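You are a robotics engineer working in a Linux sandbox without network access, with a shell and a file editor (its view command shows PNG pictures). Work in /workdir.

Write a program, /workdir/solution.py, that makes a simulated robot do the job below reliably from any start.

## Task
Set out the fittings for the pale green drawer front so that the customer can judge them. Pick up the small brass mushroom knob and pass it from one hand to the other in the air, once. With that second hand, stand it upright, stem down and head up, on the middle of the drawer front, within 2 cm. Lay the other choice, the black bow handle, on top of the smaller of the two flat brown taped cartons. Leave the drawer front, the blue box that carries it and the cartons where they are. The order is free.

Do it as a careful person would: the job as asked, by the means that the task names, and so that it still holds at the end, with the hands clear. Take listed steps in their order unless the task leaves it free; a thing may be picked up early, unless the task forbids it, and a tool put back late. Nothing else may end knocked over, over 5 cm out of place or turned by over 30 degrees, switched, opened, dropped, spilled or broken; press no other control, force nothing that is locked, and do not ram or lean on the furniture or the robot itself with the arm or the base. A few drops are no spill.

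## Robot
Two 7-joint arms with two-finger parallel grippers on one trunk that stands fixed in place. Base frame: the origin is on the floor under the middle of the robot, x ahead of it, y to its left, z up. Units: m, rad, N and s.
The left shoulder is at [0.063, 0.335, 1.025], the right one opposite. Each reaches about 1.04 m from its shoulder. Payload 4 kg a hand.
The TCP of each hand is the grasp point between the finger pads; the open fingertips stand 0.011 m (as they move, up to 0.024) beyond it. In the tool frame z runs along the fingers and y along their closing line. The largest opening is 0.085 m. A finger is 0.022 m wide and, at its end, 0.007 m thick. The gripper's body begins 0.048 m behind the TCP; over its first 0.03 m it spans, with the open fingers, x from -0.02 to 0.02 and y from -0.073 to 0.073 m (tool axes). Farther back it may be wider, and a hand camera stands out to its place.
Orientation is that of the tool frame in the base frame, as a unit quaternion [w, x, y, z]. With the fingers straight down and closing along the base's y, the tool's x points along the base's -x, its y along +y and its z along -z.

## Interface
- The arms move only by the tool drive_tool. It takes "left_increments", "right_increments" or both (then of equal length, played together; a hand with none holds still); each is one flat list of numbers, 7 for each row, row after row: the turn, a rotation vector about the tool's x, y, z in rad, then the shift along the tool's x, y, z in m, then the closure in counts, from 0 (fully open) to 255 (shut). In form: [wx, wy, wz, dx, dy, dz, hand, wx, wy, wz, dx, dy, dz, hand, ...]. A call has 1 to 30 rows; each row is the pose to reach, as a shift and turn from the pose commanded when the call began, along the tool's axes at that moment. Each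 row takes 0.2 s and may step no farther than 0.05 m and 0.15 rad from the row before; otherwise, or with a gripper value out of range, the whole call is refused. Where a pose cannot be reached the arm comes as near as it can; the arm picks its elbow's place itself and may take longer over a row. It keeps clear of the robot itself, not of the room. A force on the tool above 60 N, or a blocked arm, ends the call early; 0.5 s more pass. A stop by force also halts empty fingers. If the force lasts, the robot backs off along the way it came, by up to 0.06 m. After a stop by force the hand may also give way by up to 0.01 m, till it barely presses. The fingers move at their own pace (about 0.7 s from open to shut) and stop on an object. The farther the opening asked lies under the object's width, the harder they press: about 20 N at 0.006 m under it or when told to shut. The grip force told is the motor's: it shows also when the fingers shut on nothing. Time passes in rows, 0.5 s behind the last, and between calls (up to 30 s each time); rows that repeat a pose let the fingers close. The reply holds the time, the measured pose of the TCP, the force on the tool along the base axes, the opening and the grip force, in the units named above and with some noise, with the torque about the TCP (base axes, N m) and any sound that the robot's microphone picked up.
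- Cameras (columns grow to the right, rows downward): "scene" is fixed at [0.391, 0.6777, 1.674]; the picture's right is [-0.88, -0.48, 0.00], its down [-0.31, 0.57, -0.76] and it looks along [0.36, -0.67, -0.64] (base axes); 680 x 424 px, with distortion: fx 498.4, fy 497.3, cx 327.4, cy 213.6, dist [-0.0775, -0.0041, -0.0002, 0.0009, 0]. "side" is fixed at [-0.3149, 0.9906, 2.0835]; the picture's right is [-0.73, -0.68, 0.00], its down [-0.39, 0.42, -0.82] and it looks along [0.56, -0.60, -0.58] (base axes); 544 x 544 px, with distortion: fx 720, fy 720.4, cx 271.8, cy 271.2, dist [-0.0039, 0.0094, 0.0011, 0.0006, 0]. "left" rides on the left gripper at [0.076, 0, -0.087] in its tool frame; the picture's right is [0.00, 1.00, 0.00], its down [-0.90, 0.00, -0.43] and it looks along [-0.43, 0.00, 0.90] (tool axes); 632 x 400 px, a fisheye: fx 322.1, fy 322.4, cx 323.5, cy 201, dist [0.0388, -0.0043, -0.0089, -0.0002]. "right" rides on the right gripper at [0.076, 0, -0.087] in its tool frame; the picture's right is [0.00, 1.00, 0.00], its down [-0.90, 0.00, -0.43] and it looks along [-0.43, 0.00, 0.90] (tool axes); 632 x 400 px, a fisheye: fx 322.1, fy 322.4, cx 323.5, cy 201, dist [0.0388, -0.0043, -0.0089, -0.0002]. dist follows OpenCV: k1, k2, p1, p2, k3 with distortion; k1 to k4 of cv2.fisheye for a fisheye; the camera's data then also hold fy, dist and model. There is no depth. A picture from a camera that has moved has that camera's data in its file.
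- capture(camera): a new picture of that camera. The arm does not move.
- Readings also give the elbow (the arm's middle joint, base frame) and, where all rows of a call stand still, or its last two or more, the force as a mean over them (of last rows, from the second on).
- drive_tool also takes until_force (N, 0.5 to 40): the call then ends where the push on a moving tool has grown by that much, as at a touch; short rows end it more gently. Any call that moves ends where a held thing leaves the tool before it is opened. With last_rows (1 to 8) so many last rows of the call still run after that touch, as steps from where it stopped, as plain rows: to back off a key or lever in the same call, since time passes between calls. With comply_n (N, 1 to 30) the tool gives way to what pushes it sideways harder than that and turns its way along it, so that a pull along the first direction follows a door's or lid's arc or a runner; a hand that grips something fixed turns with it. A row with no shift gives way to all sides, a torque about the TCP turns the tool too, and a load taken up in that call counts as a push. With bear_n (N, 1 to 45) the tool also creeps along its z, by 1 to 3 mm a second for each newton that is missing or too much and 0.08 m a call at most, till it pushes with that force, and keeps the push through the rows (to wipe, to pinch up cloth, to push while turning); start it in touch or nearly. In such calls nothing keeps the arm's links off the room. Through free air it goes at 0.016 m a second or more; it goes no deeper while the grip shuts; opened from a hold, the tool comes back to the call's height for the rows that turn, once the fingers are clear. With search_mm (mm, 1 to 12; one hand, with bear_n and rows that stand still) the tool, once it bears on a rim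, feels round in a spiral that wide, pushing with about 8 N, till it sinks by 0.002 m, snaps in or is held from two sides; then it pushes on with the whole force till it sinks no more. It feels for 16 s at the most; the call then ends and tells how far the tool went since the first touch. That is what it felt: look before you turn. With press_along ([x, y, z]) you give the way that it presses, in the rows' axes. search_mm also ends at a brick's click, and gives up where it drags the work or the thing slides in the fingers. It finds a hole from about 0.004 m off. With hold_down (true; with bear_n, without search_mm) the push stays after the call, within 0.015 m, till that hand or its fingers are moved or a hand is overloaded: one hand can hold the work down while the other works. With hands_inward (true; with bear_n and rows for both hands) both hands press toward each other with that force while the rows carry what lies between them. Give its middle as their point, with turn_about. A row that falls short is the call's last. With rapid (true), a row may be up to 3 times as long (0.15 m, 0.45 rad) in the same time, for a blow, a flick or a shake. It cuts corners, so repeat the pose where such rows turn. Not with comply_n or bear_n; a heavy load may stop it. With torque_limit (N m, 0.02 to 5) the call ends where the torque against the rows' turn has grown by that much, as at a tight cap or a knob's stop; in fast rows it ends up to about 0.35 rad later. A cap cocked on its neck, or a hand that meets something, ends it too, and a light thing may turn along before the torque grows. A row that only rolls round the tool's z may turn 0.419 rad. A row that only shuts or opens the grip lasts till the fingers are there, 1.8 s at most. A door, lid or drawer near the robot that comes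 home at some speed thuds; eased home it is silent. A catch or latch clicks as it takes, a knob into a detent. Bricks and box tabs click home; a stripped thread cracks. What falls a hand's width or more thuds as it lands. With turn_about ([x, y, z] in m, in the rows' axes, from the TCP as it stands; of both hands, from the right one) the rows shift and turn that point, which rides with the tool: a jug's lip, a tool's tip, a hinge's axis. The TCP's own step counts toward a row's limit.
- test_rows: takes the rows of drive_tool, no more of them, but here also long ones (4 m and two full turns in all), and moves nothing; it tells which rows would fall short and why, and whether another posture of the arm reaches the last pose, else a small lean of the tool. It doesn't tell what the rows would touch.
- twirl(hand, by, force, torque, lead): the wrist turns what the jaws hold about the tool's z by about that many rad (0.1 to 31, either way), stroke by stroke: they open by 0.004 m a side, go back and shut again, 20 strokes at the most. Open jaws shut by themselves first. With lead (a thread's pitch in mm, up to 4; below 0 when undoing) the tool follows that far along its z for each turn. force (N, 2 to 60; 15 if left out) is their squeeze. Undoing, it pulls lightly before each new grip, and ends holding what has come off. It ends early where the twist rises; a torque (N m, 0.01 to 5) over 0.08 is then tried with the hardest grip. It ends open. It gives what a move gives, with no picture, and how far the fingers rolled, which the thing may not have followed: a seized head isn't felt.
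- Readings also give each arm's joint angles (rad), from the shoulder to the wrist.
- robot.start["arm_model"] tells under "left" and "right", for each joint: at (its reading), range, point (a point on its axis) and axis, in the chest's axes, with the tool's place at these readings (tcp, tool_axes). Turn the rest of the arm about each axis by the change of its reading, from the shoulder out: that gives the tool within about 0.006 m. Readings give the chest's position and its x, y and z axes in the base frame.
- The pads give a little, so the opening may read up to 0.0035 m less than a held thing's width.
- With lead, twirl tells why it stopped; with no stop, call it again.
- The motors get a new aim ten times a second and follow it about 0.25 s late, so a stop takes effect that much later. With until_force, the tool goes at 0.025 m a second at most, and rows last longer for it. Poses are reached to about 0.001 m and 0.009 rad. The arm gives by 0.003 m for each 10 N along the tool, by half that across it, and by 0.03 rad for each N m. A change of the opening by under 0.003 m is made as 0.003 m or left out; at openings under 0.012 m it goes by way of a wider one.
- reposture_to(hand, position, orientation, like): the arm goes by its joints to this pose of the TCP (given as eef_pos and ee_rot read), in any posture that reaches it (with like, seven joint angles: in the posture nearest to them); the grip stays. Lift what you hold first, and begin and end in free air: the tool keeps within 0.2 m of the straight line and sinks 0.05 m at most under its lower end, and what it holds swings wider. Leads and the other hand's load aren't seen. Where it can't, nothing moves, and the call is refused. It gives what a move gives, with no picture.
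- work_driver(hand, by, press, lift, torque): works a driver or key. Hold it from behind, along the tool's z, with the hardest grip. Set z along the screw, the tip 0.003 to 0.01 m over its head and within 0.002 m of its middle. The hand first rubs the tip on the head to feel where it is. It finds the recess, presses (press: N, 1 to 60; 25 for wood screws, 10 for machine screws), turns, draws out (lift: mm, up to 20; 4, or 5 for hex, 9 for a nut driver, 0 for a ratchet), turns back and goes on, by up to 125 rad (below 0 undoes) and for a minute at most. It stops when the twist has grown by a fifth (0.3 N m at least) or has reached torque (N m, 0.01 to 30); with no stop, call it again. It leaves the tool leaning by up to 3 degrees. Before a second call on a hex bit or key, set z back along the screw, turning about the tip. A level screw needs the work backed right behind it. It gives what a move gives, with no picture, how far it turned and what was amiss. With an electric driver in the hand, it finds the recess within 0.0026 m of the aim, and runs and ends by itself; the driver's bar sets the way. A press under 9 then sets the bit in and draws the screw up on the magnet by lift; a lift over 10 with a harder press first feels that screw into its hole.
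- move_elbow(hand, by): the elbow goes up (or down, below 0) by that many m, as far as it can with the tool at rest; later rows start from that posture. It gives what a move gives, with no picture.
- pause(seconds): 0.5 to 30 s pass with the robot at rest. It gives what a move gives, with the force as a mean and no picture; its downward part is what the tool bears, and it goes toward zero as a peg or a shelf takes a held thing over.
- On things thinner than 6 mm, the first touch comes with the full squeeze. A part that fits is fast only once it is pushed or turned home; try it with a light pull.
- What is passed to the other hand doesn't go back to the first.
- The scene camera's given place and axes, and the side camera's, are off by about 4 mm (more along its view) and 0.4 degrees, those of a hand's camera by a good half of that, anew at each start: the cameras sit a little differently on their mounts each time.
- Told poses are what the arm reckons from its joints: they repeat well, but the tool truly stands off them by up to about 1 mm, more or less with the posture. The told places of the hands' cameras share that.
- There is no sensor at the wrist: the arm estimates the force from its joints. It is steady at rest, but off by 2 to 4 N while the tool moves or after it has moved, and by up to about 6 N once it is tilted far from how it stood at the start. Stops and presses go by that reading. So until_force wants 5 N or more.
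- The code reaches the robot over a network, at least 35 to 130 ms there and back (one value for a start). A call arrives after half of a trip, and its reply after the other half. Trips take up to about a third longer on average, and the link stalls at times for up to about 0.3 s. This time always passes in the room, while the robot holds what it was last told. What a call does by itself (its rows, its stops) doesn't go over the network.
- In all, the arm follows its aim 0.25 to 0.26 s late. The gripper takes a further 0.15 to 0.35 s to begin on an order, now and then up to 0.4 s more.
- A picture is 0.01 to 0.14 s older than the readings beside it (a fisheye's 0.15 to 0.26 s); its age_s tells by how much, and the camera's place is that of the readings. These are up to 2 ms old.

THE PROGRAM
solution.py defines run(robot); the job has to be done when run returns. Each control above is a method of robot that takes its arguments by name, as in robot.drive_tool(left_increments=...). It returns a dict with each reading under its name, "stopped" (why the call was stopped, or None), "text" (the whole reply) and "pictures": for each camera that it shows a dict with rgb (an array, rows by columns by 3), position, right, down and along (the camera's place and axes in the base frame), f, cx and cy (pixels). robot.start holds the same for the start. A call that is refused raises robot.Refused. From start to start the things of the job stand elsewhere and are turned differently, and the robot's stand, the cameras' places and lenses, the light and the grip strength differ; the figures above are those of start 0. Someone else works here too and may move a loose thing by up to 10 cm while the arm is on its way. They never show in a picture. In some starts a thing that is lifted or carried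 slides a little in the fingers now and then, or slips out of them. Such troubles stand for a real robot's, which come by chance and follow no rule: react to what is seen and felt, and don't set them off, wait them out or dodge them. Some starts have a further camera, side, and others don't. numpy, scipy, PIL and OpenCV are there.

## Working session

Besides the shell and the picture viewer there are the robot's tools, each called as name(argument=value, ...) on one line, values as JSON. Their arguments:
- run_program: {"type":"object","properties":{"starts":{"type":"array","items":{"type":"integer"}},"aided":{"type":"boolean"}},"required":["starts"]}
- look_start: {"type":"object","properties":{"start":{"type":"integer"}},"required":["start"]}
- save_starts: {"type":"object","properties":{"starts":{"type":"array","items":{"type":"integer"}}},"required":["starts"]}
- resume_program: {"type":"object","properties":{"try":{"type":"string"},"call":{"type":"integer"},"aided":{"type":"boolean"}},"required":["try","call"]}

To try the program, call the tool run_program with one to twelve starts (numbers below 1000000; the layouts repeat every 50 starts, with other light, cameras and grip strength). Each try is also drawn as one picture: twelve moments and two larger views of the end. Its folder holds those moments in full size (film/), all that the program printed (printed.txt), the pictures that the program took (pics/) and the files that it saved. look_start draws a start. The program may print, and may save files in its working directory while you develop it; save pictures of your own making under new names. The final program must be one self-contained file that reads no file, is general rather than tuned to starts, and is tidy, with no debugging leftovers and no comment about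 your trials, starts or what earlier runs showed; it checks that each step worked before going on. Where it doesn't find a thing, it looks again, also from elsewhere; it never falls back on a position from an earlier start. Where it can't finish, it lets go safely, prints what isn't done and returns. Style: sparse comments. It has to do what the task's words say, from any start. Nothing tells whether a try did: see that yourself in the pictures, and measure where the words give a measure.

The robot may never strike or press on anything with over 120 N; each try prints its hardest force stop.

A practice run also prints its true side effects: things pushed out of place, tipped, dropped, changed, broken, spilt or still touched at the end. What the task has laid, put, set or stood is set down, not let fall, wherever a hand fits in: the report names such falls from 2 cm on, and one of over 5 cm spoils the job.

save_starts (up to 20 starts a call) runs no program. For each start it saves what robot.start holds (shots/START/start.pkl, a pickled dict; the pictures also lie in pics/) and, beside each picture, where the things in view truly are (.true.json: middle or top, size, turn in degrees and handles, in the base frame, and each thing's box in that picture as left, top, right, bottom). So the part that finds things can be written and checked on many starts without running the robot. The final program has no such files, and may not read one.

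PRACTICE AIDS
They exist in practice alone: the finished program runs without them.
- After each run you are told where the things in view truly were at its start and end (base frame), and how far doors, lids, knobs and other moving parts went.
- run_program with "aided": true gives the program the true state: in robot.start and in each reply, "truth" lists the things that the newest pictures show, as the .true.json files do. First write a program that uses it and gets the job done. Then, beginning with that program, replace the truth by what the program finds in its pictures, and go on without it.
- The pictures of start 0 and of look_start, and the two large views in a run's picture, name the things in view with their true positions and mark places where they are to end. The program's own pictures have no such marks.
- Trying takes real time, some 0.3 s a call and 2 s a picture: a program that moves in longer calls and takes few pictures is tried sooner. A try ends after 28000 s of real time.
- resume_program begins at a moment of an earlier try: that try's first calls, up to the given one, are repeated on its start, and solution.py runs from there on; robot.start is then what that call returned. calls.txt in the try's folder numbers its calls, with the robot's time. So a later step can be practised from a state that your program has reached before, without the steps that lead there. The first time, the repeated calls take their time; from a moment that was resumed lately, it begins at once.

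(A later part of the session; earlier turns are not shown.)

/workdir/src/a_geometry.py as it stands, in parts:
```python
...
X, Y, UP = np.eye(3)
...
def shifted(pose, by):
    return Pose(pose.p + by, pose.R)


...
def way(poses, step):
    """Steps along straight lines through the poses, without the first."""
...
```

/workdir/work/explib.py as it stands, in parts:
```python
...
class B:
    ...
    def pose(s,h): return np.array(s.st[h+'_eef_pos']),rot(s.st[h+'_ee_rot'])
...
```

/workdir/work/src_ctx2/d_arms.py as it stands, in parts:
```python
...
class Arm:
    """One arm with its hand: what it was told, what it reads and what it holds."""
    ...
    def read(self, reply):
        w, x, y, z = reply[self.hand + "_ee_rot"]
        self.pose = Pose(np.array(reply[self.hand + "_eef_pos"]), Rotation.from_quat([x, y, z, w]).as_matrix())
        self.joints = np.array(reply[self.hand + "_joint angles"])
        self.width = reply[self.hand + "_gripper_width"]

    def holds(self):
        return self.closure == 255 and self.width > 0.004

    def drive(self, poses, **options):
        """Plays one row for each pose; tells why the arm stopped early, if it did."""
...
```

View /workdir/work/m1.png

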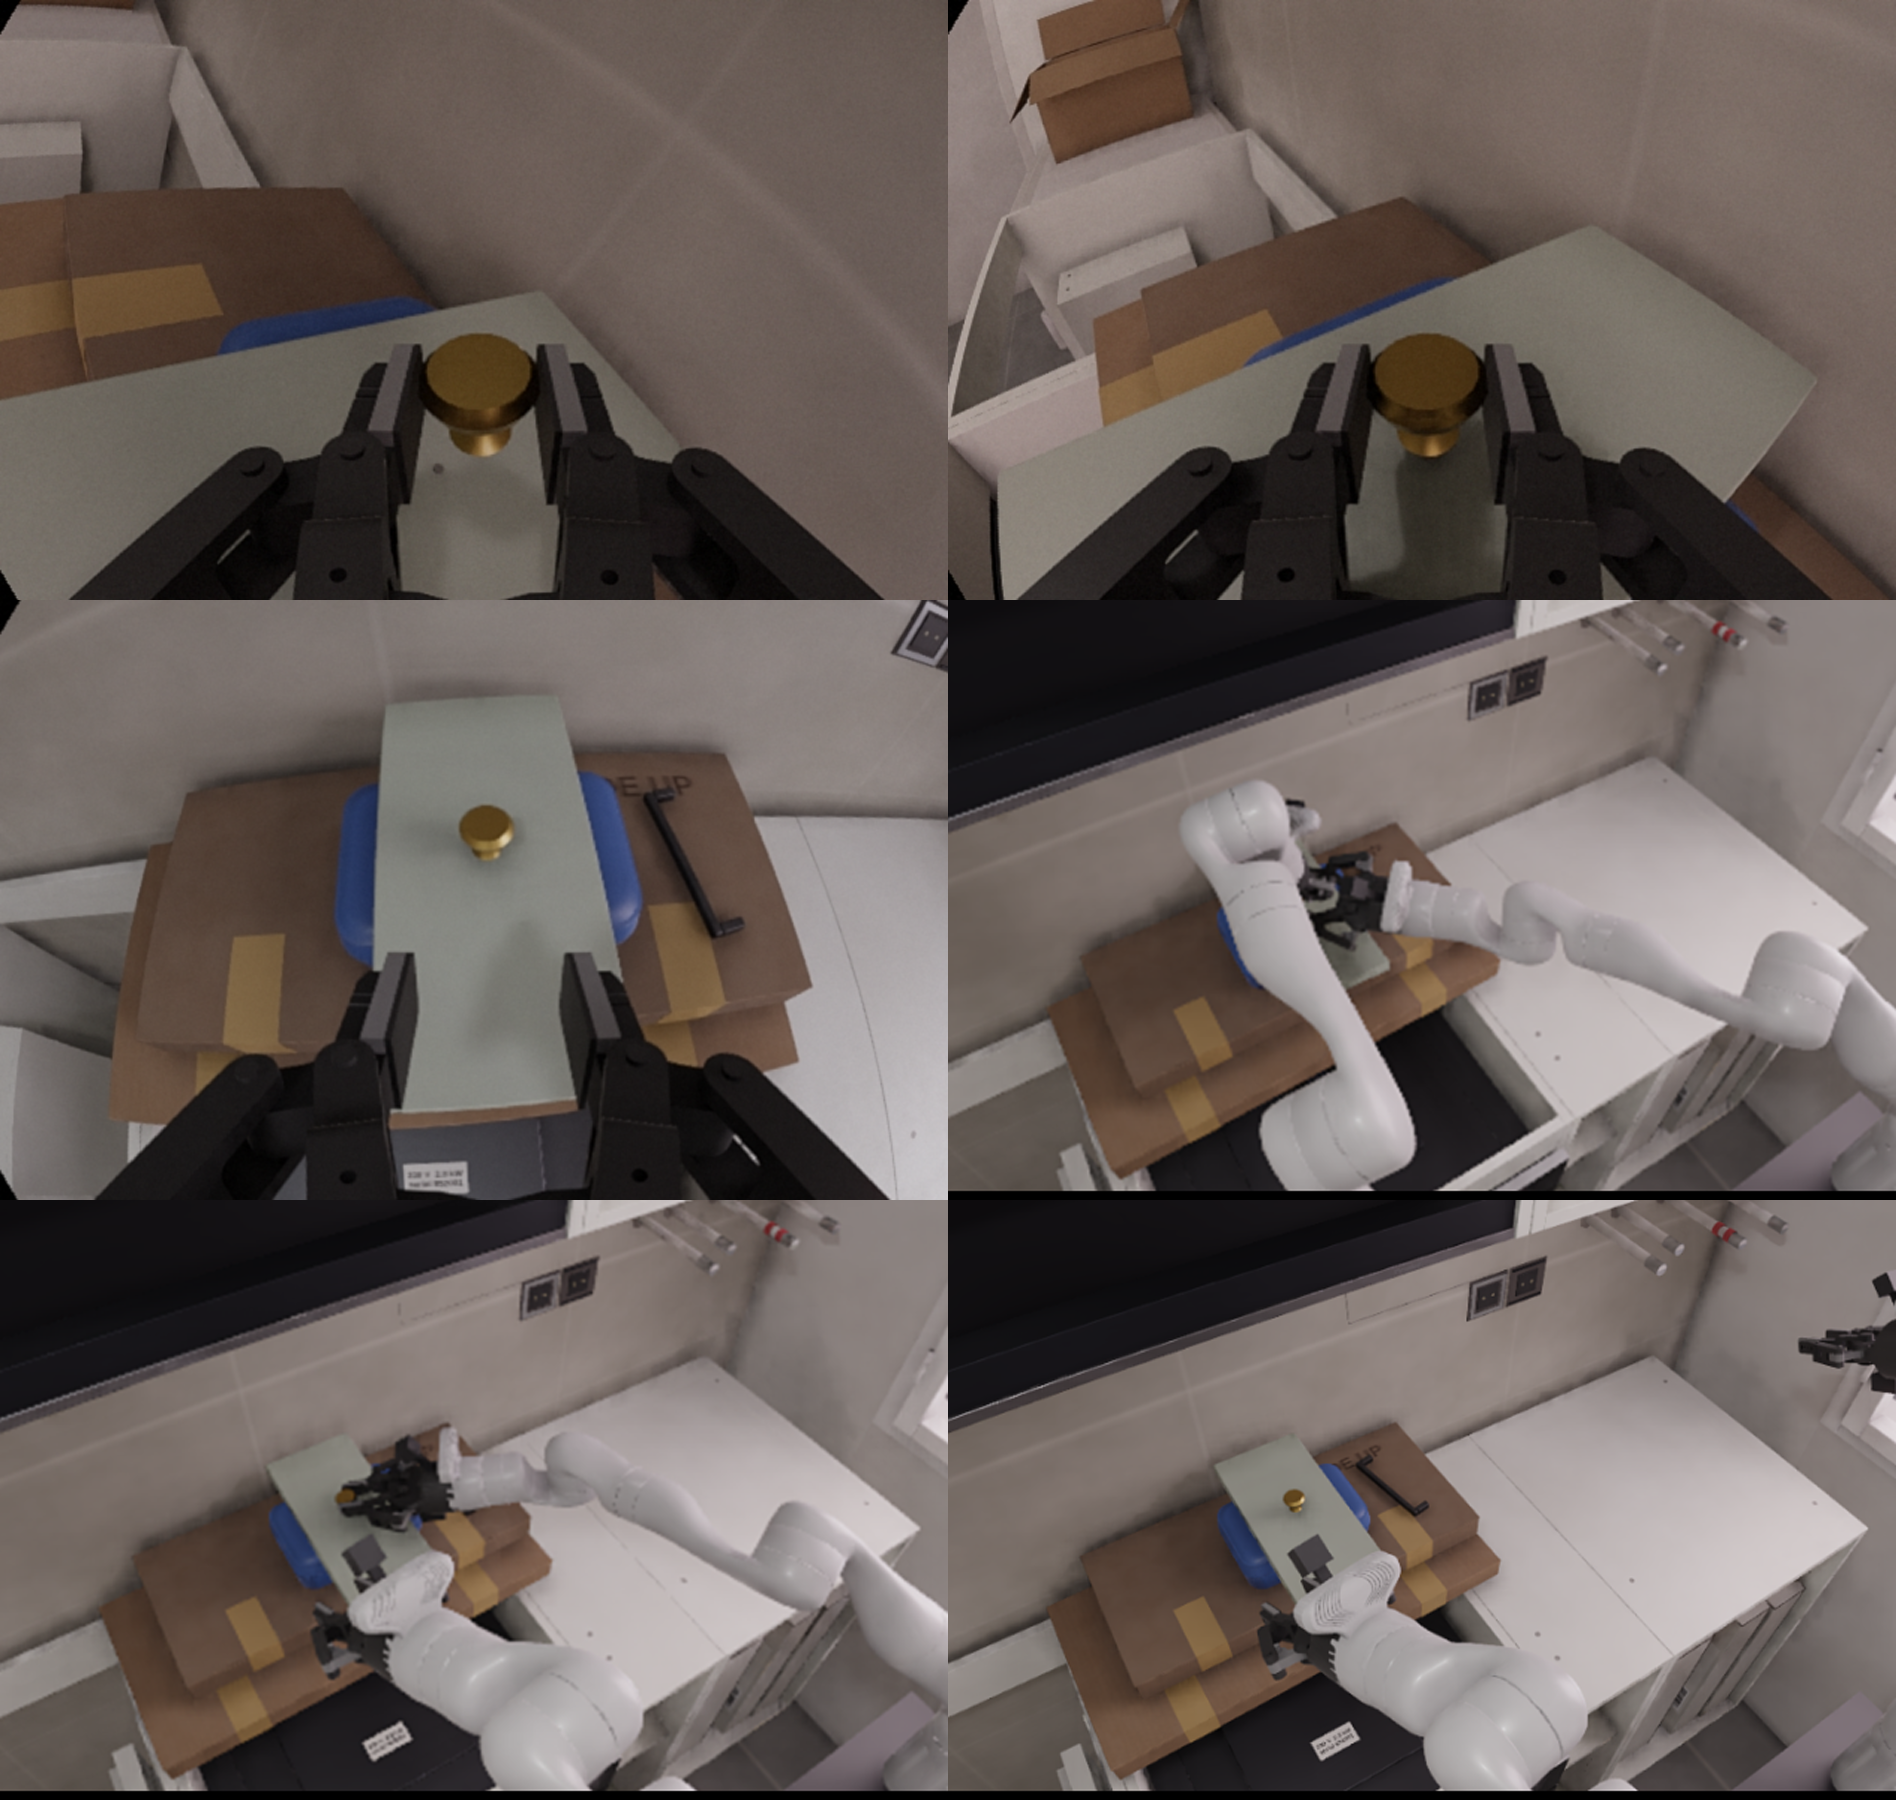

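```bash
cd /workdir; sed -n 105,116p runs/010_start12/calls.txt | cut -c1-160; cat > work/probe.py <<'E'


def run(robot):
    arm = Arm.__new__(Arm); arm.robot = robot; arm.hand = "right"; arm.closure = 255; arm.load = None
    r = robot.capture(camera="right"); arm.read(r); arm.goal = home = arm.pose
    for dx, dy in [(0, 0), (12, 0), (8, 0), (4, 0), (-4, 0), (-8, 0), (0, 4), (0, 8), (0, -4), (0, -8), (0, 0)]:
        top = shifted(home, np.array([dx, dy, 0]) / 1000)
        arm.drive(way([arm.goal, top], 0.005) + [top])
        why = arm.drive(way([top, shifted(top, -0.018 * UP)], 0.002), until_force=6)
        r = robot.capture(camera="right")
        t = {t["name"]: t for t in r["truth"]}
        print(dx, dy, "dz %.1f" % (1e3 * (arm.pose.p[2] - home.p[2])), r["right_ft_force"], t["brass knob"]["centre"], t["brass knob"]["foot_top_z"], t["brass knob"]["tilt"], t["drawer front"]["centre"], (why or "")[:40])
        arm.drive(way([arm.goal, top], 0.005) + [top])
        if not arm.holds(): break
E
cat src/a_geometry.py src/d_arms.py work/probe.py > solution.py
```

```text
105 171.9 s pause
106 175.6 s reposture_to
107 175.6 s capture
108 178.1 s drive_tool
109 178.1 s capture
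110 179.5 s drive_tool
111 180.8 s drive_tool
112 182.4 s drive_tool
113 184.7 s drive_tool
114 191.0 s drive_tool
115 199.3 s reposture_to
116 201.7 s drive_tool
```

```bash
cd /workdir && ls -la . src work runs | head -120 && cat work/probe.py && cat work/build.sh
```

```text
.:
total 60
drwxr-xr-x  8 agent agent  4096 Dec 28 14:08 .
drwxr-xr-x 22 root  root   4096 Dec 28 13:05 ..
drwxr-xr-x  2 agent agent  4096 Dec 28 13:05 pics
drwxr-xr-x 14 agent agent  4096 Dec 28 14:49 runs
drwxr-xr-x 52 agent agent  4096 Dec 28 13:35 shots
-rw-r--r--  1 agent agent 23717 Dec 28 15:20 solution.py
drwxr-xr-x  2 agent agent  4096 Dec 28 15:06 src
drwxr-xr-x  3 agent agent  4096 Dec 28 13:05 start0
drwxr-xr-x  3 agent agent  4096 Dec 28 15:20 work

runs:
total 56
drwxr-xr-x 14 agent agent 4096 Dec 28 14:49 .
drwxr-xr-x  8 agent agent 4096 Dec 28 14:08 ..
drwxr-xr-x  4 agent agent 4096 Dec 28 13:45 004_start3
drwxr-xr-x  4 agent agent 4096 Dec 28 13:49 005_start3
drwxr-xr-x  4 agent agent 4096 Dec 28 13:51 006_start12
drwxr-xr-x  4 agent agent 4096 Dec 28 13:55 007_start12
drwxr-xr-x  4 agent agent 4096 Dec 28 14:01 008_start3
drwxr-xr-x  4 agent agent 4096 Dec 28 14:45 009_start0
drwxr-xr-x  4 agent agent 4096 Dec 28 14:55 010_start1
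drwxr-xr-x  4 agent agent 4096 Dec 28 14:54 010_start12
drwxr-xr-x  4 agent agent 4096 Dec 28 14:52 010_start2
drwxr-xr-x  4 agent agent 4096 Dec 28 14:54 010_start24
drwxr-xr-x  4 agent agent 4096 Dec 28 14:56 010_start29
drwxr-xr-x  4 agent agent 4096 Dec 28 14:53 010_start4

src:
total 80
drwxr-xr-x 2 agent agent  4096 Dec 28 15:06 .
drwxr-xr-x 8 agent agent  4096 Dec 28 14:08 ..
-rw-r--r-- 1 agent agent 15291 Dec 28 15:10 a_geometry.py
-rw-r--r-- 1 agent agent 16924 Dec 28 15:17 b_vision.py
-rw-r--r-- 1 agent agent 14845 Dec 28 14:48 c_plans.py
-rw-r--r-- 1 agent agent  7516 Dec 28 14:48 d_arms.py
-rw-r--r-- 1 agent agent 11039 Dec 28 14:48 e_job.py

work:
total 5724
drwxr-xr-x 3 agent agent    4096 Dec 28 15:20 .
drwxr-xr-x 8 agent agent    4096 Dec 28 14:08 ..
-rwxr-xr-x 1 agent agent     347 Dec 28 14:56 brief.sh
-rwxr-xr-x 1 agent agent     465 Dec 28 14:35 build.sh
-rw-r--r-- 1 agent agent    2415 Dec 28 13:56 clear.py
-rw-r--r-- 1 agent agent     310 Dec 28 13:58 clear2.py
-rw-r--r-- 1 agent agent     884 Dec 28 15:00 crops.py
-rw-r--r-- 1 agent agent    1307 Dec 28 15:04 crops2.py
-rw-r--r-- 1 agent agent     931 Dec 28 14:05 ctl.py
-rw-r--r-- 1 agent agent     549 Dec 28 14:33 d29.py
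-rw-r--r-- 1 agent agent    1003 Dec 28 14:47 data.py
-rw-r--r-- 1 agent agent    2123 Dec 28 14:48 devlog.py
-rw-r--r-- 1 agent agent    3469 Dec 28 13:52 explib.py
-rw-r--r-- 1 agent agent    2577 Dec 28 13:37 geo.py
-rw-r--r-- 1 agent agent   12711 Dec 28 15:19 h.txt
-rw-r--r-- 1 agent agent     471 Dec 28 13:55 hand.py
-rw-r--r-- 1 agent agent    1073 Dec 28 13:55 hand2.py
-rw-r--r-- 1 agent agent     714 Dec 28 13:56 hand3.py
-rw-r--r-- 1 agent agent   12327 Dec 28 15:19 k.txt
-rw-r--r-- 1 agent agent 3060576 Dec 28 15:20 m1.png
-rw-r--r-- 1 agent agent 2594497 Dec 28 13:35 m2.png
-rw-r--r-- 1 agent agent     773 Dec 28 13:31 mont.py
-rw-r--r-- 1 agent agent     557 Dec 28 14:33 o1.txt
-rw-r--r-- 1 agent agent    7740 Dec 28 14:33 o2.txt
-rw-r--r-- 1 agent agent    2507 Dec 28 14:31 offline.py
-rw-r--r-- 1 agent agent     987 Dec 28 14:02 pad.py
-rw-r--r-- 1 agent agent    2745 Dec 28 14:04 padfit.py
-rw-r--r-- 1 agent agent     644 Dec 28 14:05 padview.py
-rw-r--r-- 1 agent agent     910 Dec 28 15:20 probe.py
-rw-r--r-- 1 agent agent     656 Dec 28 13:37 roomov.py
drwxr-xr-x 2 agent agent    4096 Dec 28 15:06 src_ctx2
-rw-r--r-- 1 agent agent     531 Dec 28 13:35 summ.py
-rw-r--r-- 1 agent agent     880 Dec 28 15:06 t1.py
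-rw-r--r-- 1 agent agent     654 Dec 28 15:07 t2.py
-rw-r--r-- 1 agent agent     724 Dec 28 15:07 t3.py
-rw-r--r-- 1 agent agent     929 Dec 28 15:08 t4.py
-rw-r--r-- 1 agent agent     396 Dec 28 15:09 t5.py
-rw-r--r-- 1 agent agent     677 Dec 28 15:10 t6.py
-rw-r--r-- 1 agent agent    1247 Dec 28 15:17 t7.py
-rw-r--r-- 1 agent agent     472 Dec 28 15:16 t8.py
-rw-r--r-- 1 agent agent     596 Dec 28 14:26 table.py
-rw-r--r-- 1 agent agent    1188 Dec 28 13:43 tri.py
-rw-r--r-- 1 agent agent    1459 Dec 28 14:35 truth_eyes.py
-rw-r--r-- 1 agent agent    2110 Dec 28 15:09 vis.py


def run(robot):
    arm = Arm.__new__(Arm); arm.robot = robot; arm.hand = "right"; arm.closure = 255; arm.load = None
    r = robot.capture(camera="right"); arm.read(r); arm.goal = home = arm.pose
    for dx, dy in [(0, 0), (12, 0), (8, 0), (4, 0), (-4, 0), (-8, 0), (0, 4), (0, 8), (0, -4), (0, -8), (0, 0)]:
        top = shifted(home, np.array([dx, dy, 0]) / 1000)
        arm.drive(way([arm.goal, top], 0.005) + [top])
        why = arm.drive(way([top, shifted(top, -0.018 * UP)], 0.002), until_force=6)
        r = robot.capture(camera="right")
        t = {t["name"]: t for t in r["truth"]}
        print(dx, dy, "dz %.1f" % (1e3 * (arm.pose.p[2] - home.p[2])), r["right_ft_force"], t["brass knob"]["centre"], t["brass knob"]["foot_top_z"], t["brass knob"]["tilt"], t["drawer front"]["centre"], (why or "")[:40])
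        arm.drive(way([arm.goal, top], 0.005) + [top])
        if not arm.holds(): break
#!/bin/bash
cd /workdir
case $1 in
 truth) cat src/a_geometry.py src/c_plans.py src/d_arms.py src/e_job.py work/truth_eyes.py work/devlog.py > solution.py;;
 dev) cat src/a_geometry.py src/b_vision.py src/c_plans.py src/d_arms.py src/e_job.py $2 work/devlog.py > solution.py;;
 *) cat src/a_geometry.py src/b_vision.py src/c_plans.py src/d_arms.py src/e_job.py > solution.py;;
esac
python3 -c "import ast;ast.parse(open('solution.py').read())" && wc -l solution.py
```

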